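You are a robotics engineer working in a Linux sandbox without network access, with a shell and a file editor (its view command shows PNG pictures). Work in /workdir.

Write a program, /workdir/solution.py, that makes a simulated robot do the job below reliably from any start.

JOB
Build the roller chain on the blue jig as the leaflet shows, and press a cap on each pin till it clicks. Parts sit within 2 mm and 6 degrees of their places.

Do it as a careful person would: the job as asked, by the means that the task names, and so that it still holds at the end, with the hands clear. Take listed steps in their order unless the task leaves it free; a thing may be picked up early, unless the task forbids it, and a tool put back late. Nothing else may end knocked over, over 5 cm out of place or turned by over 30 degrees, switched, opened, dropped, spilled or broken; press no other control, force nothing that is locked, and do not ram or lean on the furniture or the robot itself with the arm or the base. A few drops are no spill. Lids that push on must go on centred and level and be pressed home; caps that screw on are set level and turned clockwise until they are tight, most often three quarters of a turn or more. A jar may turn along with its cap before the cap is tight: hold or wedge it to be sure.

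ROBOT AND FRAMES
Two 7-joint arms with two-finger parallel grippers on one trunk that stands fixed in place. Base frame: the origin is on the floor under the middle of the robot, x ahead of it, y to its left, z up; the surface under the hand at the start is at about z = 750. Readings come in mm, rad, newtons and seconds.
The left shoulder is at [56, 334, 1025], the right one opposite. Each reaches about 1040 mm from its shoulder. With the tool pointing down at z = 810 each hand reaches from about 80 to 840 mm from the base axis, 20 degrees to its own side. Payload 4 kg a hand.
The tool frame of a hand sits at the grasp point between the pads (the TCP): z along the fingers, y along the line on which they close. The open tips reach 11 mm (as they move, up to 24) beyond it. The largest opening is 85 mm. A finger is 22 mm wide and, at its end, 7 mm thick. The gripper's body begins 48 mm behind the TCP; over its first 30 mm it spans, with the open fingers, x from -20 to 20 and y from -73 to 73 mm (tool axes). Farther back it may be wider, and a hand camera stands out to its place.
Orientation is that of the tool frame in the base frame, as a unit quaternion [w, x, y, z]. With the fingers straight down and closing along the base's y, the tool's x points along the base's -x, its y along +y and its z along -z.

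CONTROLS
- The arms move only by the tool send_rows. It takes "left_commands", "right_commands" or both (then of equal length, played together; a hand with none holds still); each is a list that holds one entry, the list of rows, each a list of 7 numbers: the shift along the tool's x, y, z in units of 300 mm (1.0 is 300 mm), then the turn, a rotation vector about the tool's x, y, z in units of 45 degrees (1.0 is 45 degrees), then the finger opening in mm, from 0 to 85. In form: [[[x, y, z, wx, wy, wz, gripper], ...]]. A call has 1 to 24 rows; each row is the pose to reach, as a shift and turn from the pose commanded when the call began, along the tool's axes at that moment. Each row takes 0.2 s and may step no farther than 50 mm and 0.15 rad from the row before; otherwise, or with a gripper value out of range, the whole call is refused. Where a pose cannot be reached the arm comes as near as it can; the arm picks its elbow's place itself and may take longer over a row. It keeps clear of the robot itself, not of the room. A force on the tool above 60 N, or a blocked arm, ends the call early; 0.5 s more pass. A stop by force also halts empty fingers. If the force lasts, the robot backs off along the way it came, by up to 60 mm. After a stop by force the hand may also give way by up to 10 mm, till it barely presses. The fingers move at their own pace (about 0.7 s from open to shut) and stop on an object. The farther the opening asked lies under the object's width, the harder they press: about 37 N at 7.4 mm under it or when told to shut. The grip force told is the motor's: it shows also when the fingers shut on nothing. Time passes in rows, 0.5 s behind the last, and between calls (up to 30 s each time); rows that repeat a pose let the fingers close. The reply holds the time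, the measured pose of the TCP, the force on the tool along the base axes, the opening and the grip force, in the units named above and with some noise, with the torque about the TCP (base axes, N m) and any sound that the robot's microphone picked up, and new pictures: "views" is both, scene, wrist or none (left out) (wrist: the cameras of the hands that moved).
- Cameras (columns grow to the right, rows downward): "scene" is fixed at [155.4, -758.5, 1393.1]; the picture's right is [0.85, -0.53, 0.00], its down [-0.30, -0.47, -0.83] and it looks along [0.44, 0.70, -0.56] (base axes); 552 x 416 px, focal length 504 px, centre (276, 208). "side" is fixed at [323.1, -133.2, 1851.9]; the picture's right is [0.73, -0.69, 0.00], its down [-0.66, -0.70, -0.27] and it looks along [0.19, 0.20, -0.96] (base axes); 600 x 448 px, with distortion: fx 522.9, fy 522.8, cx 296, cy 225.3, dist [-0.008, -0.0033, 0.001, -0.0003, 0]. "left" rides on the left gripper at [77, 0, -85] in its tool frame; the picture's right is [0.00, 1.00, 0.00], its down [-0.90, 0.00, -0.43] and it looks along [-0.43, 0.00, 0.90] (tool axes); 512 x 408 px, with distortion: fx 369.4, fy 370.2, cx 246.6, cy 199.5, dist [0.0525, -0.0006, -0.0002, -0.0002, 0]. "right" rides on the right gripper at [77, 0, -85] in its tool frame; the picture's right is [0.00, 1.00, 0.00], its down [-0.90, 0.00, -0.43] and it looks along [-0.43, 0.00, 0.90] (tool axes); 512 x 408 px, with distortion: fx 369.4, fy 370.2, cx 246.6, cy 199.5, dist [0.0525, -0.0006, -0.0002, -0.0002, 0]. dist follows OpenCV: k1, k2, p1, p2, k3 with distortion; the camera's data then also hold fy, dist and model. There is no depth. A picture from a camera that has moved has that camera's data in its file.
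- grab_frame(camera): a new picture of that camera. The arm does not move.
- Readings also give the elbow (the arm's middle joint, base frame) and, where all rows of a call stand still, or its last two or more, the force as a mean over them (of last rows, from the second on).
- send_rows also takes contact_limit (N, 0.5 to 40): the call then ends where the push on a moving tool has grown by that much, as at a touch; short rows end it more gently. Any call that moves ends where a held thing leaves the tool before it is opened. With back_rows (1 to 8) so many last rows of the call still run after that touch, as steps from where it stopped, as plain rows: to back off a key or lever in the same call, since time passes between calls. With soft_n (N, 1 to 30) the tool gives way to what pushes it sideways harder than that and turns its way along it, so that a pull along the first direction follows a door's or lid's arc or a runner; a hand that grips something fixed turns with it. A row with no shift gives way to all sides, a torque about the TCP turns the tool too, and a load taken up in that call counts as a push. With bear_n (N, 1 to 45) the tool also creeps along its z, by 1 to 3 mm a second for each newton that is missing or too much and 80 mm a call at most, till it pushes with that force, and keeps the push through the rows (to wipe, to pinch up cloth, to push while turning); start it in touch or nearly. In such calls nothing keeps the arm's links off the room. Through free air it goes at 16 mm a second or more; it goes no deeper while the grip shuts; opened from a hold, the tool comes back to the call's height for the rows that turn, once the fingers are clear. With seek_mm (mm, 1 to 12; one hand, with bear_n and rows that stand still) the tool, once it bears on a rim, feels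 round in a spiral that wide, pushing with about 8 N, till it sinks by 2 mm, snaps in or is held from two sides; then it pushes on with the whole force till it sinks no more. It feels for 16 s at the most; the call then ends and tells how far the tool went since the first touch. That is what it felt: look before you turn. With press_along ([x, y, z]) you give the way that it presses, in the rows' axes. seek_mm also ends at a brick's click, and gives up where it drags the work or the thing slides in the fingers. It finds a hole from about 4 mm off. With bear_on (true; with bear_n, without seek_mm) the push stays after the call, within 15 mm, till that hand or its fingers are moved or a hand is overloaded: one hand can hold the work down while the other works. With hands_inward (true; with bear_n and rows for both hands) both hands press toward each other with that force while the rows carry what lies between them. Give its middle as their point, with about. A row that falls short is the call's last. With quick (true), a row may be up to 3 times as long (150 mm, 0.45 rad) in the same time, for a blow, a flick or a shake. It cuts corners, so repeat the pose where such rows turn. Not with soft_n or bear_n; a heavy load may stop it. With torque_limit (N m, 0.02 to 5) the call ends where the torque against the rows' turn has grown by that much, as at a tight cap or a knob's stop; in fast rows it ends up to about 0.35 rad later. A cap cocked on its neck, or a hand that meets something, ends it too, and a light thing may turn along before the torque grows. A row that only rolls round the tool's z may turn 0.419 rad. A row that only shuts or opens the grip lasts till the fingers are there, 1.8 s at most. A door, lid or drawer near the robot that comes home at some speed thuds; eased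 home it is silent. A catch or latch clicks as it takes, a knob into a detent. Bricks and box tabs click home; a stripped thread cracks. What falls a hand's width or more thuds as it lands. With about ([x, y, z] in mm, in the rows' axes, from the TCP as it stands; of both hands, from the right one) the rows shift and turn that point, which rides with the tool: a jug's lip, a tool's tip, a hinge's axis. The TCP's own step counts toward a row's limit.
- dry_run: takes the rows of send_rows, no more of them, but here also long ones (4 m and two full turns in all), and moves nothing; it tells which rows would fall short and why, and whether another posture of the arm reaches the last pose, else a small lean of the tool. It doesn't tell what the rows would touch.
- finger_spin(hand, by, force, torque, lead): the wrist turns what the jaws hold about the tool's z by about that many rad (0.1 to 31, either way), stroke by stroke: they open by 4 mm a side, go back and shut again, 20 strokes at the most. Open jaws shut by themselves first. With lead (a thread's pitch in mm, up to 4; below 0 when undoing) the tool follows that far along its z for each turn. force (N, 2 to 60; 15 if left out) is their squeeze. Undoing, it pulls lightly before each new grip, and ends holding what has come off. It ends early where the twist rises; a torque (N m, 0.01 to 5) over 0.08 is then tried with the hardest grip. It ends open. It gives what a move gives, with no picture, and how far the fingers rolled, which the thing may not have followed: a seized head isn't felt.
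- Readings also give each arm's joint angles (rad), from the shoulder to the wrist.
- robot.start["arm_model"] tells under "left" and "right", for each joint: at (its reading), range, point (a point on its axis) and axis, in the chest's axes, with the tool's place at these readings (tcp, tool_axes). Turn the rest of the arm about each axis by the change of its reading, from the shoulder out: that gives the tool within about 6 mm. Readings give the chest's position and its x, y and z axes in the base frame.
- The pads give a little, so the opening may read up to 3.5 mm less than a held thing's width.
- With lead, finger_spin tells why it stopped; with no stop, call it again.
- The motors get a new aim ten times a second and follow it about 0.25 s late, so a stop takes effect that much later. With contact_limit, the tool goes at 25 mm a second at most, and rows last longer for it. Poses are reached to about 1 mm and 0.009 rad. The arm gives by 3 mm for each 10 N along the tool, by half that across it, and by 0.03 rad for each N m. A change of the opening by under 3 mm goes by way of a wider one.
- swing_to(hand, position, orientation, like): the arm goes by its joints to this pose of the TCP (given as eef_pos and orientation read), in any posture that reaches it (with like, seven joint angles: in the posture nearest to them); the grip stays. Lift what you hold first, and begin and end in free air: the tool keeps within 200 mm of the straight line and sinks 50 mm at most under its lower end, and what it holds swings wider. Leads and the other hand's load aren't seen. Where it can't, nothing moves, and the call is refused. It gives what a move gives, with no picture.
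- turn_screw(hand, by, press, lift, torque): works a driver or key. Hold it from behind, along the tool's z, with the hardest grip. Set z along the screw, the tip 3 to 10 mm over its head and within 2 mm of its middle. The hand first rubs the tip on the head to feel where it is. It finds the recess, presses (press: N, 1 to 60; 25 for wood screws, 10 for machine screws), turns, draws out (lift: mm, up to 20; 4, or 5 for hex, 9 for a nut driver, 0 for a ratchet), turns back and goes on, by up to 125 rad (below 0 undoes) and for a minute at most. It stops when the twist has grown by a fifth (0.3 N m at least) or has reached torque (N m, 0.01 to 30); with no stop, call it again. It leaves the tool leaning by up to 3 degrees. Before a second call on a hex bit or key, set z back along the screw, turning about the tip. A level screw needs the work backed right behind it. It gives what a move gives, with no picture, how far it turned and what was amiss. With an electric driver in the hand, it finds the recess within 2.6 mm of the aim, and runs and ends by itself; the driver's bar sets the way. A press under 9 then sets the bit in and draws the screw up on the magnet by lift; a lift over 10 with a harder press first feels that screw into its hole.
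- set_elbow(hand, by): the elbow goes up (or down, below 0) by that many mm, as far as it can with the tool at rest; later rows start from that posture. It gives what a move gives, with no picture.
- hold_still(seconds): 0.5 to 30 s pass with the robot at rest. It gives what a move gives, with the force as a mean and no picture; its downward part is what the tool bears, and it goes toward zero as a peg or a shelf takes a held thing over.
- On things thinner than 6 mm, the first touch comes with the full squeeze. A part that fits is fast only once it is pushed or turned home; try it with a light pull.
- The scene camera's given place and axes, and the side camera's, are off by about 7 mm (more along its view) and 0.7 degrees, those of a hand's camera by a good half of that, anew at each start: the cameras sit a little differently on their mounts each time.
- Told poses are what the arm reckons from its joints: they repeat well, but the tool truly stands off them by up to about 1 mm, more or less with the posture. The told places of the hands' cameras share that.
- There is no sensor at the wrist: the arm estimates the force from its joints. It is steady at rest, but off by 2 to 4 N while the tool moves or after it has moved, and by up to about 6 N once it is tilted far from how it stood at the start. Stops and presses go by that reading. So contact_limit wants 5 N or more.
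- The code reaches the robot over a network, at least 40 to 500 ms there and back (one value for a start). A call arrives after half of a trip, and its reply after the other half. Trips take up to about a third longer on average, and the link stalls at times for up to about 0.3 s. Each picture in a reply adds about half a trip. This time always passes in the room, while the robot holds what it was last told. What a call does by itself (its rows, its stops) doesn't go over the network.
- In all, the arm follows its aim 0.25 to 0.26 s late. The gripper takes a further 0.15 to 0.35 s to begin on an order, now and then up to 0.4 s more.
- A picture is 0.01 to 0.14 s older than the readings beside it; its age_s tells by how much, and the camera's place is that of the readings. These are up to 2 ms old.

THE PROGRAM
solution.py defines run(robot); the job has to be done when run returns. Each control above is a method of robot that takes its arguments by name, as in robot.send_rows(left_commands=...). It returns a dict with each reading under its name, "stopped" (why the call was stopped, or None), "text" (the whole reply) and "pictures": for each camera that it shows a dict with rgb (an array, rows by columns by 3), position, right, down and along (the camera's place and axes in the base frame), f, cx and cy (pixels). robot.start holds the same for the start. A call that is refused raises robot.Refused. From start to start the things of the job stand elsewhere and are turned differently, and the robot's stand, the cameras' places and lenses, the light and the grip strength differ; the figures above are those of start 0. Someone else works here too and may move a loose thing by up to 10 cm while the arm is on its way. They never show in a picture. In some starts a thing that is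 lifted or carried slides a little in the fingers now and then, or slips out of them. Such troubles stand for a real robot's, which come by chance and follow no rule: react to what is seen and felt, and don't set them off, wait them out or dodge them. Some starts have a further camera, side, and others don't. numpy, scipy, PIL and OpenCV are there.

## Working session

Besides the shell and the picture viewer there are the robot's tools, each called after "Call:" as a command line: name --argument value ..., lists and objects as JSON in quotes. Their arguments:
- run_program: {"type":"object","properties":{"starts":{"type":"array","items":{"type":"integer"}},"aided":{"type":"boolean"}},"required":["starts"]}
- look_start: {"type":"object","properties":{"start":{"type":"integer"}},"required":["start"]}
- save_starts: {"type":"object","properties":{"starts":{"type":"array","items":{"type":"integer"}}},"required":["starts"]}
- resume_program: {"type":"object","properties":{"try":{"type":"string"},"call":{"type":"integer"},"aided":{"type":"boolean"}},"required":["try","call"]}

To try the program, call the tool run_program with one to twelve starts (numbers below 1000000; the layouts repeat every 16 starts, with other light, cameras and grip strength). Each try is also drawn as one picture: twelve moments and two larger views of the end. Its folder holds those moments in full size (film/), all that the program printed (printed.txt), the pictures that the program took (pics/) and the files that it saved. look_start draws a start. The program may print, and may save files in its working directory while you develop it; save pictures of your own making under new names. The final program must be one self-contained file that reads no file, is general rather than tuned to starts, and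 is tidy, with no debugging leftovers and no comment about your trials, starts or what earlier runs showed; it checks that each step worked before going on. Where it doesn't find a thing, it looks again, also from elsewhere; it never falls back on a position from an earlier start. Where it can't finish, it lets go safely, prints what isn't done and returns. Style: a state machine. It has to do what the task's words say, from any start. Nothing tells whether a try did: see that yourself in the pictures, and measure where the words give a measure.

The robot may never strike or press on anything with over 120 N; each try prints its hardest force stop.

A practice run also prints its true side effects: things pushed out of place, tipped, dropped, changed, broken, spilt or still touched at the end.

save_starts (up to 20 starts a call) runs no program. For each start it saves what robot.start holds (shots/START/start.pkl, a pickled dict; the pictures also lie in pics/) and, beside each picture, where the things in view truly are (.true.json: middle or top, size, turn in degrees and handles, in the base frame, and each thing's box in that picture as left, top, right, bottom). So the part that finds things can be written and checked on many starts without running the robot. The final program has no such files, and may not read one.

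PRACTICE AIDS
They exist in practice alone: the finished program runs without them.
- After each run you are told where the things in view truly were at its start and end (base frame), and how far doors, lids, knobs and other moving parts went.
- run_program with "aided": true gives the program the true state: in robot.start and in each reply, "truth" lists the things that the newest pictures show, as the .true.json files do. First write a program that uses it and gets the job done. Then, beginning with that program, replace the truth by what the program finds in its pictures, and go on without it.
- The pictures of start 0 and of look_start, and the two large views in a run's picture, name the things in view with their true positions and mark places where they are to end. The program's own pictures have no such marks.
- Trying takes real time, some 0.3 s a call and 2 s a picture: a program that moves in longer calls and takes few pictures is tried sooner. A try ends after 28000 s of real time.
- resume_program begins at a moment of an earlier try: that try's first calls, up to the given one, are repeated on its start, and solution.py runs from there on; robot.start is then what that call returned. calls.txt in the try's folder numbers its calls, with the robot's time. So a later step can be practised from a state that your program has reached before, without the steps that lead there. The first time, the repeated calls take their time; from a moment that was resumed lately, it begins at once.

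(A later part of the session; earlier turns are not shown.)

```bash
cd /workdir/dev; cat src/g_job.py; cat build.py drops.py
```

```text
# ---------------------------------------------------------------- the job

# Poses for looking over the table with the left hand (x, y, z, yaw, lean); the right hand mirrors them.
SURVEYS = [[(400, 390, 1050, 15, 0), (400, 130, 1050, 0, 0), (620, 130, 1020, 0, 10), (620, 390, 1020, 15, 10),
            (560, 470, 1020, 75, 0)],
           [(420, 400, 1020, 170, -24), (420, 130, 1020, 150, -24), (640, 130, 1020, 160, -24),
            (640, 400, 1020, 180, -24)]]
# Spots to look at in a search, and for each round of it the camera's distance and its yaws to choose from.
SEARCH_SPOTS = np.array(box((380, 580, 780), range(-500, 501, 200), [TABLE]))
SEARCH_ROUNDS = [(290, (-30, 0, 30)), (240, (150, 180, -150)), (240, (60, 90, 120)), (240, (-60, -90, -120))]
MOST_TRIES, MOST_SETBACKS = 90, 8


def held_pose(view, shape, hold):
    """A held part's pose in the tool frame: as gripped, unless it has clearly slid. None where it isn't made out."""
    def match(guess, shifts, turns):
        part = Thing(shape, view.tool @ guess)
        fit([view], [part], stiffness(shifts, turns, view.tool.rot), (8, 5, 3, 2, 2), anchor=view.tool @ hold)
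        return Outline(view, part).agreement(), view.tool.inverse() @ part.pose

    mark, pose = match(hold, [2, 0.8, 0.15], [0.4, 0.5, 1.5])
    if mark < 0.66:
        guesses = [hold.nudged(np.r_[x, 0, z, angle * DEG * Y])
                   for x, z, angle in product((-5, 0, 5), (-3, 3), (-15, -7, 0, 7, 15))]
        better, slid = max((match(guess, [3, 0.8, 2], [1, 5, 1.5]) for guess in guesses), key=itemgetter(0))
        if better > max(mark + 0.12, 0.45) and 2.5 < slid.distance(pose, 30) < 18:
            mark, pose = better, slid
    return pose if mark > 0.3 else None


class Job:
    """A state machine: each state is a method that returns the next state."""

    def __init__(self, robot):
        self.hands = [Hand(robot, "left"), Hand(robot, "right")]
        self.hand = self.scene = self.plan = self.hold = self.seat = None
        self.surveys, self.to_search, self.failed_picks = [], [], []
        self.tries, self.attempts, self.pushed = 0, 0, False
        self.setbacks = Counter()

    def run(self):
        state = self.survey
        while state:
            try:
                state = state()
            except Dropped:
                state = self.lose
            except Blocked:
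                state = self.unblock

    # ---- helpers

    def room(self):
        return self.scene.room() if self.scene else Room(Relief(Relief().heights + 200))

    def use(self, hand):
        """Makes this the working hand, with the other one out of its way."""
        for other in self.hands:
            if other is not hand and other.misses(other.home, 20):
                self.hand = other
                other.travel(other.home, self.room())
        self.hand = hand

    def view_from(self, hand, pose):
        self.use(hand)
        hand.travel(pose, self.room())
        hand.open(OPEN)
        return hand.view()

    def view_of(self, spot, distance, yaws, hands):
        """A view of the spot by the hand that gets one most easily, or None."""
        room = self.room()
        options = [(hand.strain(pose) + 3 * (hand is not self.hand), hand, pose) for hand in hands
                   for pose in [room.viewpoint(hand, spot, distance, yaws)] if pose]
        with suppress(Blocked):
            return self.view_from(*min(options, key=itemgetter(0))[1:]) if options else None

    def open_slots(self):
        """The empty slots of the leaflet's first step that isn't done."""
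        steps = ([slot for slot in step if slot not in self.scene.built] for step in STEPS)
        return next(filter(None, steps), [])

    def in_the_way(self, part):
        corners = self.scene.jig.pose.local(part.pose(part.shape.solids.corners))
        return (abs(corners[:, :2]) < [145, 32]).all(1).any()

    def plan_for(self, part):
        if part not in self.scene.loose or self.setbacks[part] >= MOST_SETBACKS:
            return None
        slots = [slot for slot in self.open_slots() if slot.shape is part.shape]
        return Planner(self.scene, part, slots, self.failed_picks).best(self.hands)

    def plan_search(self, middle):
        """Lines up the views of a search: outward from the middle, round by round."""
        spots = sorted(SEARCH_SPOTS, key=lambda spot: norm(spot - middle))
        self.to_search = [(spot, distance, yaws) for distance, yaws in SEARCH_ROUNDS for spot in spots]

    def turns_up(self, shape, least, spot, distance, yaws):
        """Looks at the spot, and tells whether a part of this shape has turned up, with at least that credit."""
        known, view = list(self.scene.loose), self.view_of(spot, distance, yaws, self.hands)
        if not view:
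            return False
        for slot in self.open_slots():
            if slot.shape is shape and shape is not CAP and self.scene.seated(slot, [view], SURE):
                self.count_in(slot)
                return True
        self.scene.update([view], shape)
        return any(part.shape is shape and part not in known and part.credit > least for part in self.scene.loose)

    def jig_in(self, view, held):
        """The jig's pose as this view shows it, which takes out what is left of the arm's and camera's errors."""
        chain = [copy(thing) for thing in (self.scene.jig, *self.scene.built.values())]
        fit([view], chain, stiffness([1.5, 1.5, 0.7], [0.15, 0.15, 0.3]), (6, 4, 3, 2, 2), [*self.scene.loose, held])
        return chain[0].pose

    def gap(self):
        """How far the held part stands above its seat."""
        return (self.hand.pose @ self.hold).pos[2] - self.seat.pos[2]

    def is_home(self):
        return self.hand.clicked if self.plan.part.shape is CAP else self.gap() < 2.5

    def let_go(self):
        """Lets go of the part where it is, and counts it as loose again."""
        part = self.plan.part
        part.pose = self.hand.pose @ self.hold
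        if part.shape not in ROUND and part.pose.rot[2, 2] < 0:
            part.pose = part.pose @ Pose(rot=spin(np.pi * X))
        self.scene.loose.append(part)
        self.hand.open(min(self.plan.width + 12, OPEN))
        self.hand.rise(45)

    def count_in(self, slot):
        part = Thing(slot.shape, self.scene.jig.pose @ slot.pose)
        self.scene.loose = [other for other in self.scene.loose if other.shape is not part.shape or not overlap(part, other)]
        self.scene.built[slot] = part
        self.plan_search(part.pose.pos)
        print(f"{slot.name} is in place")

    # ---- states

    def survey(self):
        """Looks over the table until it has found the jig."""
        for poses in SURVEYS:
            for hand, (x, y, z, yaw, lean) in product(self.hands, poses):
                with suppress(Blocked):
                    pose = Pose([x, y * hand.side, z], tool_rot(yaw * hand.side * DEG, lean * DEG))
                    self.surveys.append((hand, self.view_from(hand, pose)))
            for hand in self.hands:
                hand.grey = table_grey([view for owner, view in self.surveys if owner is hand])
            views = [hand.renewed(view) for hand, view in self.surveys]
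            guess = next(patches(views, JIG), None)
            if guess:
                self.scene = Scene(Thing(JIG, guess), views)
                return self.calibrate
        print("The jig was not found.")
        return self.finish

    def calibrate(self):
        """Calibrates both cameras on the jig, and then finds the parts in the survey's views."""
        seen, jig = list(self.surveys), self.scene.jig.pose
        for hand in self.hands[::-1]:
            for along, distance, yaws in ((-30, 290, (90, 75)), (30, 210, (150, 180)), (0, 250, (-90, -120)),
                                          (60, 170, (-150, 180))):
                view = self.view_of(jig.pos + along * hand.side * Y, distance, np.multiply(yaws, hand.side), [hand])
                seen += [(hand, view)] if view else []
        by_hand = [[hand.renewed(view) for owner, view in seen if owner is hand] for hand in self.hands]
        mounts, jig, counts = calibrate(by_hand, [hand.mount for hand in self.hands], jig)
        if min(counts) < 2:
            print("The jig does not show well enough to both cameras.")
            return self.finish
        for hand, mount in zip(self.hands, mounts):
            hand.mount = mount
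        views = [hand.renewed(view) for hand, view in self.surveys]
        self.scene = Scene(Thing(JIG, jig), views)
        self.scene.update(views)
        self.surveys.clear()
        self.plan_search(jig.pos)
        return self.choose

    def choose(self):
        """Picks the next part to move: first what lies in the chain's way, then what the leaflet asks for."""
        slots = self.open_slots()
        if not slots or self.tries > MOST_TRIES:
            return self.finish
        wanted = [part for part in self.scene.loose if part.shape is slots[0].shape or self.in_the_way(part)]
        wanted.sort(key=lambda part: (part.credit < SURE, norm(part.pose.pos - self.scene.jig.pose.pos)))
        options = []
        for plan in filter(None, map(self.plan_for, sorted(wanted, key=self.in_the_way, reverse=True))):
            options.append((plan.cost + 3 * self.setbacks[plan.part] - 100 * self.in_the_way(plan.part), plan))
            if options[-1][0] < EASY_COST:
                break
        if not options:
            return self.search
        self.plan = min(options, key=itemgetter(0))[1]
        return self.look

    def search(self):
        """Looks at one place after the other until a part of the wanted kind turns up."""
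        shape = self.open_slots()[0].shape
        while self.to_search:
            if self.turns_up(shape, LIKELY, *self.to_search.pop(0)):
                return self.choose
        print(f"No {shape.name} was found that the hands can take.")
        return self.finish

    def trace(self):
        """Looks for a part that has gone, from all sides, around where it was last."""
        shape, last_seen = self.plan.part.shape, np.r_[self.plan.part.pose.pos[:2], TABLE]
        self.plan_search(last_seen)
        for distance, yaws in SEARCH_ROUNDS if self.scene.lacking(shape) > 0 else ():
            if self.turns_up(shape, SURE, last_seen, distance, yaws):
                break
        return self.choose

    def look(self):
        """Takes two close looks at the part, and plans the grip from them."""
        hand, part, pick = self.plan.hand, self.plan.part, self.plan.pick
        self.tries += 1
        room = self.room()
        beside = min((room.cleared(pick @ Pose([0, y, -100])) for y in (-70, 70)), key=hand.strain)
        views = [self.view_from(hand, pose) for pose in (beside, room.cleared(pick @ Pose(-75 * Z)))
                 if hand.strain(pose) < np.inf]
        self.scene.update(views, part.shape, part)
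        if part not in self.scene.loose:
            return self.trace
        plan = self.plan_for(part)
        if plan and plan.hand is hand and part.credit > LIKELY and norm(plan.pick.pos - pick.pos) < 25:
            self.plan = plan
            return self.grasp if plan.opening else self.drag
        self.setbacks[part] += 1
        return self.choose

    def drag(self):
        """Hooks a part that can't be gripped with a corner of the shut finger tips, and pulls it into the open."""
        hand, plan = self.hand, self.plan
        shift = plan.put.pos - plan.pick.pos
        hand.open(0)
        hand.travel(plan.pick.raised(15), self.room())
        if hand.lower(plan.pick.raised(-15), 6):
            hand.press(6, shift=shift, soft_n=18)
        hand.rise(40)
        self.failed_picks.append(plan.put)
        self.scene.loose.remove(plan.part)
        plan.part.pose = Pose(plan.part.pose.pos + shift / 2, plan.part.pose.rot)
        return self.trace

    def grasp(self):
        """Closes the fingers on the part, and checks by their opening that they hold it."""
        hand, part, pick = self.hand, self.plan.part, self.plan.pick
        room = self.room()
        hand.open(self.plan.opening)
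        hand.travel(pick.raised(room.lack(pick, [0, hand.grip]) + 5), room)
        touched = hand.lower(pick)
        if hand.pose.pos[2] < pick.pos[2] + 3:
            if touched:
                hand.move(hand.pose.raised(1.2))
            tool = hand.pose
            hand.open(0)
            if -3.5 < hand.opening - self.plan.width < (3.5 if part.shape in ROUND else 7):
                hand.held_width, self.hold, self.attempts = hand.opening, tool.inverse() @ part.pose, 0
                self.hold.pos[1] = 0
                self.scene.loose.remove(part)
                return self.carry
            hand.open(self.plan.opening)
        hand.rise(50)
        self.failed_picks.append(pick)
        self.setbacks[part] += 1
        return self.look if self.setbacks[part] < MOST_SETBACKS else self.choose

    def carry(self):
        slot, load = self.plan.slot, self.hold(wire(self.plan.part.shape.solids.pieces, 10))
        self.hand.travel(self.plan.put.raised(slot.entry + 22 if slot else 22), self.room(), load)
        return self.align if slot else self.set_down

    def put_aside(self):
        """Gives up this grip: the part goes to a free spot on the table, or else back to where it was."""
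        hand, plan = self.hand, self.plan
        self.setbacks[plan.part] += 1
        planner = Planner(self.scene, Thing(plan.part.shape, hand.pose @ self.hold), [], [])
        put = next(planner.puts(hand, hand.pose, self.hold, plan.width, 200), None)
        self.plan = plan._replace(put=put[2] if put else plan.pick, slot=None)
        return self.carry

    def set_down(self):
        """Stands the part on the table, the right way up as far as the fingers let it."""
        hand, part = self.hand, self.plan.part
        self.hold = held_pose(hand.view(), part.shape, self.hold) or self.hold
        now = hand.pose @ self.hold
        goal = Pose([*now.pos[:2], TABLE]) @ settled(part.shape, now.rot)[0] @ self.hold.inverse()
        hand.move(goal.raised(self.room().lack(goal, [hand.opening]) + 10))
        hand.lower(goal.raised(-8), 6)
        self.let_go()
        self.setbacks[part] += 1
        return self.choose

    def align(self):
        """Brings the part just over its place, by views that show both the part and the jig."""
        hand, slot, room = self.hand, self.plan.slot, self.room()
        for _ in range(5):
            view = hand.view()
            hold = held_pose(view, slot.shape, self.hold)
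            if not hold:
                return self.put_aside
            self.hold, now = hold, hand.pose @ hold
            seat = self.jig_in(view, Thing(slot.shape, now)) @ slot.pose
            heading = seat.rot.T @ now.rot[:, 0]
            yaw = np.arctan2(heading[1], heading[0])
            self.seat = seat @ Pose(rot=spin((yaw if slot.shape in ROUND else np.pi * round(yaw / np.pi)) * Z))
            put = self.seat @ hold.inverse()
            slid = put.distance(self.plan.put, 50) > 6
            if slid and (hand.strain(put) == np.inf or room.lack(put, [hand.opening]) > 4):
                return self.put_aside
            error = self.seat.raised(slot.entry + 5).twist_from(now)
            if norm(error[:2]) < 1.2 and abs(error[2]) < 3 and norm(error[3:]) < 2 * DEG:
                return self.insert
            hand.move(put.raised(slot.entry + 5))
        return self.put_aside

    def insert(self):
        """Lowers the part into its place; where it comes down on a rim, the hand feels for the hole."""
        hand, entry, put = self.hand, self.plan.slot.entry, self.seat @ self.hold.inverse()
        hand.clicked = self.pushed = False
        self.attempts += 1
        hand.move(put.raised(entry + 3))
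        hand.lower(put.raised(-6))
        if not self.is_home():
            hand.press(6, seek_mm=1 + 2 * self.attempts)
        if not self.is_home():
            hand.lower(hand.pose.raised(-self.gap() - 6), 12)
        if self.is_home() or self.gap() < max(entry - 6, 2.5):
            self.let_go()
            return self.check
        if 2.5 < abs(entry - self.gap()) < 8:
            self.hold = hand.pose.inverse() @ (hand.pose @ self.hold).raised(entry - self.gap())
        hand.rise(10)
        return self.align if self.attempts < 3 else self.put_aside

    def check(self):
        """Looks whether the part sits in its place."""
        hand, part, slot = self.hand, self.plan.part, self.plan.slot
        hand.open(OPEN)
        view = hand.view()
        seated = self.scene.seated(slot, [view], LIKELY, part)
        if seated and (hand.clicked or part.shape is not CAP):
            self.scene.loose.remove(part)
            self.count_in(slot)
        elif not self.pushed and (seated or part.shape is not CAP):
            return self.push
        else:
            self.setbacks[part] += 1
            self.scene.update([view], part.shape, part)
        return self.choose

    def push(self):
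        """Presses a part that is on its pins, but not home, with the shut finger tips."""
        hand, part = self.hand, self.plan.part
        self.pushed = True
        over = hand.pose
        home = Pose(self.seat.pos + (part.shape.height / 2 + tip_reach(0)) * Z, tool_rot(tool_angles(over.rot)[0]))
        hand.open(0)
        hand.move(home.raised(max(part.pose.pos[2] - self.seat.pos[2], 0) + 12))
        hand.lower(home.raised(-6), 20 if part.shape is CAP else 8)
        hand.rise(30)
        hand.move(over)
        return self.check

    def lose(self):
        """The part has slipped out, a little before the hand came to a stop."""
        part, hand = self.plan.part, self.hand
        print(f"A {part.shape.name} slipped out of the fingers.")
        back = self.plan.pick.pos - hand.pose.pos
        part.pose = Pose(hand.pose.pos + unit(back) * min(norm(back), 40))
        hand.rise(20)
        return self.trace

    def unblock(self):
        """The arm fell short, so that way of gripping the part is avoided from now on."""
        self.tries += 1
        if self.tries > MOST_TRIES or not self.plan:
            return self.finish
        self.failed_picks.append(self.plan.pick)
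        self.setbacks[self.plan.part] += 1
        return self.put_aside if self.hand.held_width else self.choose

    def finish(self):
        """Leaves both hands empty and clear, and says what is not done."""
        for hand in self.hands:
            with suppress(Blocked, Dropped):
                if hand.held_width:
                    hand.lower(hand.pose.raised(TABLE - hand.pose.pos[2]), 6)
                    hand.open(min(hand.opening + 12, OPEN))
                hand.travel(hand.home, self.room())
        missing = [slot.name for slot in SLOTS if not self.scene or slot not in self.scene.built]
        print("Not done: " + ", ".join(missing) if missing else "The chain is built and all four caps have clicked.")
        return None


def run(robot):
    Job(robot).run()
import glob,sys,re
s=''.join(open(f).read().rstrip('\n')+'\n\n\n' for f in sorted(glob.glob('/workdir/dev/src/[a-z]_*.py'))).rstrip('\n')+'\n'
def before(mark,line):
    global s
    assert s.count(mark)==1,(mark,s.count(mark)); i=s.index(mark); j=s.rindex('\n',0,i)+1
    ind=re.match(' *',s[j:]).group(); s=s[:j]+ind+line+'\n'+s[j:]
if len(sys.argv)>1:
    job=s[s.index('    # ---- states'):]; states=re.findall(r'\n    def (\w+)\(self\)',job)
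    before("if norm(error[:2]) <","log('     align err',error*[1,1,1,57,57,57],'jig',(seat@slot.pose.inverse()).pos-self.scene.jig.pose.pos)")
    before("return (seen.credit or 0) > least","log(f'     check {slot.name} {seen.credit or 0:.2f}',seen.pose.twist_from(seat)*[1,1,1,57,57,57])")
    before("return self.hand.clicked if self.plan","log(f'     gap {self.gap():.1f}')")
    before("return pose if mark >","log(f'     held {mark:.2f} change',pose.twist_from(hold)*[1,1,1,57,57,57])")
    s+=f'STATES={states}\n'+open('/workdir/dev/dbg.py').read()
if len(sys.argv)>2: s+=f'\nMAXDROPS,CHANCE={sys.argv[2]}\n'+open('/workdir/dev/drops.py').read()
open('/workdir/solution.py','w').write(s); compile(s,'s','exec'); print(len(s.splitlines()),'lines')


# ==== development only: practice drops
_carry = Job.carry
_RNG, _DROPS = [None], [0]
def _dropping(s):
    hand, P = s.hand, s.plan
    rng = _RNG[0] = _RNG[0] or np.random.default_rng(int(hand.robot.start['pictures']['left']['rgb'].sum()))
    if _DROPS[0] < MAXDROPS and rng.random() < CHANCE[P.part.shape.name]:
        _DROPS[0] += 1; s.statename = 'carry'
        load, room = s.hold(wire(P.part.shape.solids.pieces, 10)), s.room()
        route = hand.route(P.put); cruise = max(p.pos[2] + room.lack_in_passing(p, hand.opening, load) for p in route)
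        k = int(40 * rng.random() ** 1.3); mid = route[k]
        hand.travel(mid.raised(cruise - mid.pos[2]), room, load)
        log('PRACTICE DROP', P.part.shape.name, k, (hand.pose @ s.hold).pos)
        hand.open(min(P.width + 16, OPEN)); hand.open(0)
        raise Dropped
    return _carry(s)
Job.carry = _dropping
```

```bash
cd /workdir/dev; export OMP_NUM_THREADS=1 OPENBLAS_NUM_THREADS=1; cat t10.py | head -50; time python3 t10.py 2>&1 | tail -40 | cut -c1-200
```

```text
from lib import *
from multiprocessing import Pool
def one(s):
    V=views(s,'*survey'); t0=time.time()
    sc=Scene(Thing(JIG,CAL(s)['jig']),V); t1=time.time(); sc.update(V)
    T={(t.shape.name,tuple(t.pose.pos)):t for v in V for t in true_things(v.d)}; T=list(T.values())
    out=f"{s} t {t1-t0:.1f} {time.time()-t1:.1f} "+str([(b.shape.name[:5],b.pose.pos[:2].round(1).tolist(),round(max(Outline(v,b).agreement() for v in V),2)) for b in sc.boards])+'\n'
    by={}
    for t in sc.loose:
        m=[u for u in T if u.shape is t.shape and norm(u.pose.pos-t.pose.pos)<8]
        if m: T.remove(m[0]); by.setdefault(t.shape.name,[]).append(f"{t.credit:.2f}/{norm(m[0].pose.pos-t.pose.pos):.0f}"+(f"T{np.degrees(np.arccos(t.pose.rot[2,2])):.0f}" if t.pose.rot[2,2]<.999 else ''))
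        else: out+=f"   FALSE {t.shape.name} {t.pose.pos.round()} {t.credit:.2f} tilt {np.degrees(np.arccos(t.pose.rot[2,2])):.0f}\n"
    for u in T: out+=f"   MISS {u.shape.name} {u.pose.pos}\n"
    h=sc.around.with_things(sc.things()).heights[::-4,::-4]
    return out+'   '+' '.join(k+' '+' '.join(v) for k,v in by.items()),cv2.applyColorMap(np.clip(np.sqrt(h-750)*15,0,255).astype(np.uint8),cv2.COLORMAP_TURBO)[...,::-1]
if __name__=='__main__':
    cv2.setNumThreads(1)
    R=Pool(2).map(one,list(map(int,sys.argv[1:])) or [s for s in range(16) if s!=10],1)
    for o,_ in R: print(o)
    sheet([i for _,i in R],4,"b")
0 t 3.4 13.4 [('pin s', [600.4, 310.0], 0.68), ('plate', [650.6, -274.3], 0.5)]
   link 0.64/1 0.63/1 0.60/1 cap 0.82/1 0.81/1 0.80/1 0.78/1 plate 0.70/1 0.68/1 0.58/0 0.48/1 pin 0.69/0 0.69/1 0.59/1 0.58/1
1 t 3.3 12.0 [('pin s', [599.4, 209.6], 0.72), ('plate', [634.6, -390.1], 0.43)]
   link 0.65/1 0.59/1 0.57/1 cap 0.76/1 0.72/1 0.70/1 0.69/1 plate 0.59/1 0.59/1 0.57/1 0.49/1 pin 0.61/0 0.60/2T94 0.54/1 0.53/1
2 t 3.2 12.2 [('pin s', [501.9, 221.2], 0.65), ('plate', [585.1, -344.4], 0.5)]
   link 0.68/0 0.66/0 0.63/0 cap 0.81/1 0.79/1 0.79/1 0.76/1 plate 0.66/1 0.66/0 0.62/1 0.59/1 pin 0.71/0 0.67/1 0.57/1 0.56/1
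3 t 3.2 12.6 [('pin s', [549.8, 210.3], 0.68), ('plate', [671.9, -362.4], 0.48)]
   link 0.66/0 0.61/1 0.61/0 cap 0.79/1 0.78/1 0.75/0 0.75/1 plate 0.70/0 0.70/0 0.68/1 0.54/0 pin 0.62/1 0.56/0 0.51/0 0.44/0
4 t 2.7 10.7 [('plate', [467.9, -374.0], 0.47), ('pin s', [499.1, 259.7], 0.68)]
   link 0.66/0 0.64/1 0.59/1 cap 0.82/0 0.82/0 0.81/1 0.80/0 plate 0.72/1 0.68/1 0.66/1 0.65/1 pin 0.68/0 0.54/1 0.54/1 0.49/1
5 t 3.0 12.5 [('plate', [560.8, -337.2], 0.41), ('pin s', [599.2, 309.8], 0.63)]
   link 0.70/1 0.63/1 0.62/0 cap 0.84/1 0.79/1 0.78/1 0.76/1 plate 0.67/0 0.66/1 0.65/1 0.63/1 pin 0.71/1 0.62/0 0.60/0 0.57/0
6 t 3.0 10.4 [('plate', [450.5, -258.6], 0.46), ('pin s', [548.7, 259.6], 0.7)]
   link 0.65/1 0.61/1 0.57/2 cap 0.84/1 0.83/1 0.82/1 0.81/1 plate 0.67/1 0.62/0 0.51/1 0.50/0 pin 0.61/1 0.59/1 0.53/0 0.52/1
7 t 3.2 10.7 [('plate', [566.7, -294.0], 0.48), ('pin s', [600.0, 259.9], 0.64)]
   link 0.69/1 0.68/1 0.65/1 cap 0.85/1 0.82/1 0.82/1 0.81/1 plate 0.72/0 0.67/1 0.65/1 0.63/1 pin 0.74/0 0.62/0 0.62/1 0.60/0
8 t 3.0 12.2 [('pin s', [600.6, 260.9], 0.68), ('plate', [619.8, -321.5], 0.45)]
   link 0.71/1 0.67/2 0.58/1 cap 0.85/1 0.83/1 0.83/2 0.83/2 plate 0.73/2 0.68/1 0.66/1 0.58/2 pin 0.69/2 0.66/1 0.61/1 0.56/1
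9 t 3.1 10.5 [('plate', [559.9, -450.4], 0.47), ('pin s', [549.2, 160.3], 0.71)]
   link 0.76/0 0.72/1 0.70/0 cap 0.86/0 0.84/0 0.84/1 0.82/1 plate 0.71/0 0.71/1 0.70/1 0.54/0 pin 0.67/1 0.62/1 0.62/1 0.60/1
11 t 3.4 11.9 [('pin s', [598.6, 210.0], 0.72), ('plate', [670.9, -394.7], 0.47)]
   link 0.68/2 0.68/1 0.62/1 cap 0.82/1 0.81/1 0.80/1 0.80/0 plate 0.74/0 0.70/0 0.70/1 0.69/1 pin 0.73/1 0.63/1 0.62/1 0.61/1
12 t 2.8 11.0 [('plate', [410.3, -400.2], 0.46), ('pin s', [499.7, 210.1], 0.64)]
   link 0.67/1 0.62/1 0.58/1 cap 0.76/1 0.75/2 0.73/1 0.72/1 plate 0.57/0 0.56/1 0.52/2 0.44/1 pin 0.64/0 0.57/1 0.52/1 0.51/1
13 t 3.1 13.1 [('plate', [551.0, -359.2], 0.44), ('pin s', [550.3, 260.1], 0.6)]
   link 0.66/1 0.64/1 0.62/1 cap 0.82/1 0.80/0 0.79/1 0.78/0 plate 0.69/0 0.68/0 0.67/1 0.67/1 pin 0.68/1 0.67/1 0.60/0 0.52/1
14 t 3.0 12.1 [('plate', [387.6, -196.1], 0.68), ('pin s', [501.7, 310.0], 0.61)]
   link 0.63/2 0.62/1 0.61/2 cap 0.84/1 0.84/1 0.84/1 0.84/1 plate 0.62/1 0.61/1 0.52/1 0.50/0 pin 0.65/1 0.61/2 0.60/1 0.55/1
15 t 3.9 14.9 [('pin s', [549.9, 309.5], 0.72), ('plate', [576.5, -315.5], 0.49)]
   link 0.71/1 0.70/0 0.68/1 cap 0.83/1 0.83/1 0.83/1 0.82/1 plate 0.71/1 0.71/1 0.67/1 0.67/1 pin 0.72/1 0.72/1 0.68/0 0.57/1
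real	2m3.696s
user	3m45.796s
sys	0m0.806s
```

```bash
cd /workdir/dev; cp -r src src_v3; python3 build.py; ls /workdir/runs | tail -8
```

```text
1724 lines
015_start20
015_start7
016_start11
016_start13
016_start14
016_start16
016_start8
016_start9
```

Call:
run_program --starts '[22,23,24,25,26,27]'

```text
start 22: the program ran to its end; ended at 543 s after 318 calls; force stops 0; side effects: none; picture: runs/017_start22/film.png
truly, at the start (base frame, mm): chain pin middle [606.0, 142.0, 774.0], turned -127.0 degrees; outer plate middle [494.0, -190.0, 770.0], turned -33.0 degrees; chain pin middle [632.0, 212.0, 774.0], turned 76.0 degrees; outer plate middle [465.0, -236.0, 770.0], turned -33.0 degrees; chain pin middle [594.0, 236.0, 774.0], turned 99.0 degrees; outer plate middle [435.0, -281.0, 770.0], turned -33.0 degrees; chain pin middle [680.0, -53.0, 774.0], turned -67.0 degrees; outer plate middle [406.0, -327.0, 770.0], turned -33.0 degrees; roller link middle [560.0, 449.0, 765.0], turned 17.0 degrees; roller link middle [652.0, 344.0, 765.0], turned -92.0 degrees; roller link middle [450.0, -2.0, 765.0], turned -107.0 degrees; retaining cap middle [512.0, 24.0, 755.0], turned -3.0 degrees; retaining cap middle [727.0, -144.0, 755.0], turned 2.0 degrees; retaining cap middle [612.0, -411.0, 755.0], turned -110.0 degrees; retaining cap middle [674.0, -134.0, 755.0], turned -25.0 degrees; pin stand middle [550.0, 260.0, 763.0], turned -90.0 degrees
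truly, at the end (base frame, mm): chain pin middle [590.0, -65.0, 786.0], turned -127.0 degrees; outer plate middle [590.0, 10.0, 769.0], turned 90.0 degrees; chain pin middle [590.0, -115.0, 786.0], turned 64.0 degrees; outer plate middle [590.0, -90.0, 768.0], turned 90.0 degrees; chain pin middle [590.0, 35.0, 786.0], turned 100.0 degrees; outer plate middle [591.0, 10.0, 803.0], turned 90.0 degrees; chain pin middle [590.0, -15.0, 786.0], turned -66.0 degrees; outer plate middle [590.0, -90.0, 803.0], turned 90.0 degrees; roller link middle [590.0, -140.0, 786.0], turned -90.0 degrees; roller link middle [590.0, 60.0, 786.0], turned -90.0 degrees; roller link middle [590.0, -40.0, 786.0], turned -90.0 degrees; retaining cap middle [590.0, 35.0, 811.0], turned -2.0 degrees; retaining cap middle [590.0, -115.0, 811.0], turned 2.0 degrees; retaining cap middle [590.0, -65.0, 811.0], turned -112.0 degrees; retaining cap middle [590.0, -15.0, 811.0], turned -27.0 degrees; vee block middle [350.0, -700.0, 771.0], turned 0.0 degrees
pin 3 is in place
pin 4 is in place
pin 2 is in place
pin 1 is in place
lower plate 2 is in place
lower plate 1 is in place
roller link 2 is in place
roller link 3 is in place
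roller link 1 is in place
upper plate 2 is in place
upper plate 1 is in place
cap 4 is in place
cap 3 is in place
cap 1 is in place
cap 2 is in place
The chain is built and all four caps have clicked.

start 23: the program ran to its end; ended at 574 s after 331 calls; force stops 0; side effects: none; picture: runs/017_start23/film.png
truly, at the start (base frame, mm): chain pin middle [547.0, 236.0, 774.0], turned -116.0 degrees; outer plate middle [538.0, -218.0, 770.0], turned 21.0 degrees; chain pin middle [707.0, 146.0, 774.0], turned -72.0 degrees; outer plate middle [557.0, -269.0, 770.0], turned 21.0 degrees; chain pin middle [586.0, 76.0, 774.0], turned -39.0 degrees; outer plate middle [576.0, -319.0, 770.0], turned 21.0 degrees; chain pin middle [509.0, 90.0, 774.0], turned -157.0 degrees; outer plate middle [596.0, -369.0, 770.0], turned 21.0 degrees; roller link middle [763.0, 415.0, 765.0], turned -8.0 degrees; roller link middle [684.0, 350.0, 765.0], turned 100.0 degrees; roller link middle [736.0, 248.0, 765.0], turned 123.0 degrees; retaining cap middle [739.0, -93.0, 755.0], turned -131.0 degrees; retaining cap middle [537.0, 29.0, 755.0], turned -74.0 degrees; retaining cap middle [582.0, -91.0, 755.0], turned 138.0 degrees; retaining cap middle [740.0, -6.0, 755.0], turned -75.0 degrees; pin stand middle [600.0, 260.0, 763.0], turned -90.0 degrees
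truly, at the end (base frame, mm): chain pin middle [640.0, -65.0, 786.0], turned -132.0 degrees; outer plate middle [640.0, -90.0, 768.0], turned 90.0 degrees; chain pin middle [640.0, -15.0, 786.0], turned -72.0 degrees; outer plate middle [640.0, 10.0, 768.0], turned 90.0 degrees; chain pin middle [640.0, 35.0, 786.0], turned -40.0 degrees; outer plate middle [640.0, -90.0, 803.0], turned 90.0 degrees; chain pin middle [640.0, -115.0, 786.0], turned -158.0 degrees; outer plate middle [640.0, 10.0, 803.0], turned 90.0 degrees; roller link middle [640.0, -140.0, 786.0], turned -90.0 degrees; roller link middle [640.0, -40.0, 786.0], turned 90.0 degrees; roller link middle [640.0, 60.0, 786.0], turned 90.0 degrees; retaining cap middle [640.0, -65.0, 811.0], turned -134.0 degrees; retaining cap middle [640.0, 35.0, 811.0], turned -74.0 degrees; retaining cap middle [640.0, -115.0, 811.0], turned 142.0 degrees; retaining cap middle [640.0, -15.0, 811.0], turned -76.0 degrees; vee block middle [400.0, -700.0, 771.0], turned 0.0 degrees
pin 4 is in place
pin 1 is in place
pin 3 is in place
pin 2 is in place
lower plate 1 is in place
lower plate 2 is in place
roller link 3 is in place
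roller link 2 is in place
roller link 1 is in place
upper plate 1 is in place
upper plate 2 is in place
cap 1 is in place
cap 3 is in place
cap 2 is in place
cap 4 is in place
The chain is built and all four caps have clicked.

start 24: the program ran to its end; ended at 652 s after 344 calls; force stops 0; side effects: none; picture: runs/017_start24/film.png
truly, at the start (base frame, mm): chain pin middle [671.0, 39.0, 786.0], turned -180.0 degrees; outer plate middle [621.0, -241.0, 770.0], turned -2.0 degrees; chain pin middle [781.0, 360.0, 774.0], turned 153.0 degrees; outer plate middle [620.0, -295.0, 770.0], turned -2.0 degrees; chain pin middle [644.0, 260.0, 774.0], turned -45.0 degrees; outer plate middle [618.0, -349.0, 770.0], turned -2.0 degrees; chain pin middle [532.0, 355.0, 774.0], turned 21.0 degrees; outer plate middle [617.0, -403.0, 770.0], turned -2.0 degrees; roller link middle [733.0, 148.0, 765.0], turned 0.0 degrees; roller link middle [506.0, -50.0, 765.0], turned -14.0 degrees; roller link middle [782.0, -137.0, 765.0], turned -102.0 degrees; retaining cap middle [453.0, -176.0, 755.0], turned -111.0 degrees; retaining cap middle [766.0, -240.0, 755.0], turned -142.0 degrees; retaining cap middle [463.0, -293.0, 755.0], turned 0.0 degrees; retaining cap middle [673.0, -507.0, 755.0], turned -121.0 degrees; pin stand middle [600.0, 260.0, 763.0], turned -90.0 degrees
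truly, at the end (base frame, mm): chain pin middle [640.0, 35.0, 786.0], turned 180.0 degrees; outer plate middle [640.0, -90.0, 768.0], turned 90.0 degrees; chain pin middle [640.0, -115.0, 786.0], turned 123.0 degrees; outer plate middle [640.0, 10.0, 768.0], turned 90.0 degrees; chain pin middle [640.0, -15.0, 786.0], turned -45.0 degrees; outer plate middle [640.0, 10.0, 803.0], turned 90.0 degrees; chain pin middle [640.0, -65.0, 786.0], turned -9.0 degrees; outer plate middle [640.0, -90.0, 803.0], turned 90.0 degrees; roller link middle [640.0, 60.0, 786.0], turned -90.0 degrees; roller link middle [640.0, -139.0, 786.0], turned 90.0 degrees; roller link middle [640.0, -40.0, 786.0], turned -90.0 degrees; retaining cap middle [640.0, -115.0, 811.0], turned -111.0 degrees; retaining cap middle [640.0, -65.0, 811.0], turned -143.0 degrees; retaining cap middle [640.0, -15.0, 811.0], turned 29.0 degrees; retaining cap middle [640.0, 35.0, 811.0], turned -78.0 degrees; vee block middle [400.0, -700.0, 771.0], turned 0.0 degrees
pin 4 is in place
pin 3 is in place
pin 2 is in place
pin 1 is in place
lower plate 1 is in place
lower plate 2 is in place
roller link 1 is in place
A link slipped out of the fingers.
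roller link 3 is in place
roller link 2 is in place
upper plate 1 is in place
upper plate 2 is in place
cap 1 is in place
cap 2 is in place
cap 3 is in place
cap 4 is in place
The chain is built and all four caps have clicked.

start 25: the program ran to its end; ended at 557 s after 334 calls; force stops 0; side effects: none; picture: runs/017_start25/film.png
truly, at the start (base frame, mm): chain pin middle [748.0, 76.0, 774.0], turned 86.0 degrees; outer plate middle [567.0, -370.0, 770.0], turned -5.0 degrees; chain pin middle [452.0, 129.0, 774.0], turned 170.0 degrees; outer plate middle [562.0, -423.0, 770.0], turned -5.0 degrees; chain pin middle [534.0, 44.0, 774.0], turned 157.0 degrees; outer plate middle [558.0, -477.0, 770.0], turned -5.0 degrees; chain pin middle [712.0, -78.0, 774.0], turned 16.0 degrees; outer plate middle [554.0, -531.0, 770.0], turned -5.0 degrees; roller link middle [471.0, -180.0, 765.0], turned -17.0 degrees; roller link middle [679.0, 34.0, 765.0], turned -56.0 degrees; roller link middle [769.0, 180.0, 765.0], turned 116.0 degrees; retaining cap middle [382.0, -38.0, 755.0], turned -127.0 degrees; retaining cap middle [380.0, -407.0, 755.0], turned 119.0 degrees; retaining cap middle [656.0, -375.0, 755.0], turned -60.0 degrees; retaining cap middle [630.0, -463.0, 755.0], turned 126.0 degrees; plate rest middle [560.0, -450.0, 759.0], turned -95.0 degrees
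truly, at the end (base frame, mm): chain pin middle [590.0, -115.0, 786.0], turned 86.0 degrees; outer plate middle [590.0, -90.0, 768.0], turned 90.0 degrees; chain pin middle [590.0, -215.0, 786.0], turned 171.0 degrees; outer plate middle [590.0, -190.0, 803.0], turned 90.0 degrees; chain pin middle [590.0, -65.0, 786.0], turned 156.0 degrees; outer plate middle [590.0, -189.0, 768.0], turned 90.0 degrees; chain pin middle [590.0, -165.0, 786.0], turned 16.0 degrees; outer plate middle [590.0, -90.0, 803.0], turned 90.0 degrees; roller link middle [590.0, -40.0, 786.0], turned 90.0 degrees; roller link middle [590.0, -140.0, 786.0], turned -90.0 degrees; roller link middle [590.0, -240.0, 786.0], turned 90.0 degrees; retaining cap middle [590.0, -65.0, 811.0], turned -124.0 degrees; retaining cap middle [590.0, -115.0, 811.0], turned 119.0 degrees; retaining cap middle [590.0, -215.0, 811.0], turned -70.0 degrees; retaining cap middle [590.0, -165.0, 811.0], turned 126.0 degrees; plate rest middle [560.0, -450.0, 759.0], turned -95.0 degrees
pin 2 is in place
pin 4 is in place
pin 3 is in place
A pin slipped out of the fingers.
pin 1 is in place
lower plate 2 is in place
lower plate 1 is in place
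roller link 3 is in place
roller link 2 is in place
roller link 1 is in place
upper plate 2 is in place
upper plate 1 is in place
cap 4 is in place
cap 1 is in place
cap 2 is in place
cap 3 is in place
The chain is built and all four caps have clicked.

start 26: the program ran to its end; ended at 493 s after 320 calls; force stops 0; side effects: none; picture: runs/017_start26/film.png
truly, at the start (base frame, mm): chain pin middle [489.0, 319.0, 774.0], turned -141.0 degrees; outer plate middle [505.0, -191.0, 770.0], turned -9.0 degrees; chain pin middle [534.0, 323.0, 774.0], turned 170.0 degrees; outer plate middle [496.0, -244.0, 770.0], turned -9.0 degrees; chain pin middle [495.0, 255.0, 774.0], turned -152.0 degrees; outer plate middle [487.0, -298.0, 770.0], turned -9.0 degrees; chain pin middle [568.0, 231.0, 788.0], turned 74.0 degrees; outer plate middle [479.0, -351.0, 770.0], turned -9.0 degrees; roller link middle [387.0, -73.0, 765.0], turned 61.0 degrees; roller link middle [662.0, 239.0, 765.0], turned -67.0 degrees; roller link middle [643.0, -331.0, 765.0], turned -130.0 degrees; retaining cap middle [710.0, -392.0, 755.0], turned 49.0 degrees; retaining cap middle [489.0, 5.0, 755.0], turned -21.0 degrees; retaining cap middle [739.0, -189.0, 755.0], turned 42.0 degrees; retaining cap middle [675.0, -235.0, 755.0], turned -117.0 degrees; pin stand middle [572.0, 191.0, 763.0], turned -101.0 degrees
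truly, at the end (base frame, mm): chain pin middle [590.0, -165.0, 786.0], turned 174.0 degrees; outer plate middle [590.0, -40.0, 768.0], turned 90.0 degrees; chain pin middle [590.0, -115.0, 786.0], turned 141.0 degrees; outer plate middle [590.0, -139.0, 768.0], turned 90.0 degrees; chain pin middle [590.0, -65.0, 786.0], turned -151.0 degrees; outer plate middle [590.0, -139.0, 803.0], turned 90.0 degrees; chain pin middle [590.0, -15.0, 786.0], turned 74.0 degrees; outer plate middle [590.0, -40.0, 803.0], turned 90.0 degrees; roller link middle [590.0, 11.0, 786.0], turned 90.0 degrees; roller link middle [590.0, -189.0, 786.0], turned -90.0 degrees; roller link middle [590.0, -90.0, 786.0], turned -90.0 degrees; retaining cap middle [590.0, -65.0, 811.0], turned 50.0 degrees; retaining cap middle [590.0, -15.0, 811.0], turned -22.0 degrees; retaining cap middle [590.0, -114.0, 811.0], turned 41.0 degrees; retaining cap middle [590.0, -165.0, 811.0], turned -116.0 degrees; plate rest middle [492.0, -271.0, 759.0], turned -99.0 degrees
pin 4 is in place
pin 3 is in place
pin 2 is in place
pin 1 is in place
lower plate 2 is in place
lower plate 1 is in place
roller link 3 is in place
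roller link 2 is in place
roller link 1 is in place
upper plate 2 is in place
upper plate 1 is in place
cap 4 is in place
cap 1 is in place
cap 2 is in place
cap 3 is in place
The chain is built and all four caps have clicked.

start 27: the program ran to its end; ended at 588 s after 347 calls; force stops 0; side effects: none; picture: runs/017_start27/film.png
truly, at the start (base frame, mm): chain pin middle [685.0, 348.0, 774.0], turned -108.0 degrees; outer plate middle [650.0, -316.0, 770.0], turned 15.0 degrees; chain pin middle [631.0, -22.0, 786.0], turned 87.0 degrees; outer plate middle [664.0, -369.0, 770.0], turned 15.0 degrees; chain pin middle [542.0, 163.0, 774.0], turned 99.0 degrees; outer plate middle [678.0, -421.0, 770.0], turned 15.0 degrees; chain pin middle [801.0, -50.0, 774.0], turned 6.0 degrees; outer plate middle [692.0, -473.0, 770.0], turned 15.0 degrees; roller link middle [761.0, 159.0, 765.0], turned -45.0 degrees; roller link middle [537.0, -23.0, 765.0], turned -69.0 degrees; roller link middle [687.0, 157.0, 765.0], turned 94.0 degrees; retaining cap middle [755.0, -76.0, 755.0], turned -39.0 degrees; retaining cap middle [584.0, -297.0, 755.0], turned -82.0 degrees; retaining cap middle [720.0, -258.0, 755.0], turned -51.0 degrees; retaining cap middle [486.0, -347.0, 755.0], turned -129.0 degrees; pin stand middle [600.0, 210.0, 763.0], turned -90.0 degrees
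truly, at the end (base frame, mm): chain pin middle [640.0, -165.0, 786.0], turned -153.0 degrees; outer plate middle [640.0, -140.0, 768.0], turned 90.0 degrees; chain pin middle [640.0, -115.0, 786.0], turned 87.0 degrees; outer plate middle [640.0, -140.0, 803.0], turned 90.0 degrees; chain pin middle [640.0, -15.0, 786.0], turned 99.0 degrees; outer plate middle [640.0, -40.0, 768.0], turned 90.0 degrees; chain pin middle [640.0, -65.0, 786.0], turned 7.0 degrees; outer plate middle [640.0, -40.0, 803.0], turned 90.0 degrees; roller link middle [640.0, -190.0, 786.0], turned -90.0 degrees; roller link middle [640.0, -90.0, 786.0], turned -90.0 degrees; roller link middle [640.0, 10.0, 786.0], turned 90.0 degrees; retaining cap middle [640.0, -165.0, 811.0], turned -39.0 degrees; retaining cap middle [640.0, -65.0, 811.0], turned -81.0 degrees; retaining cap middle [640.0, -115.0, 811.0], turned -42.0 degrees; retaining cap middle [640.0, -15.0, 811.0], turned -129.0 degrees; vee block middle [400.0, -750.0, 771.0], turned 0.0 degrees
pin 2 is in place
pin 3 is in place
pin 4 is in place
pin 1 is in place
lower plate 1 is in place
lower plate 2 is in place
roller link 2 is in place
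roller link 3 is in place
roller link 1 is in place
upper plate 1 is in place
upper plate 2 is in place
cap 1 is in place
cap 2 is in place
cap 3 is in place
cap 4 is in place
The chain is built and all four caps have clicked.
```

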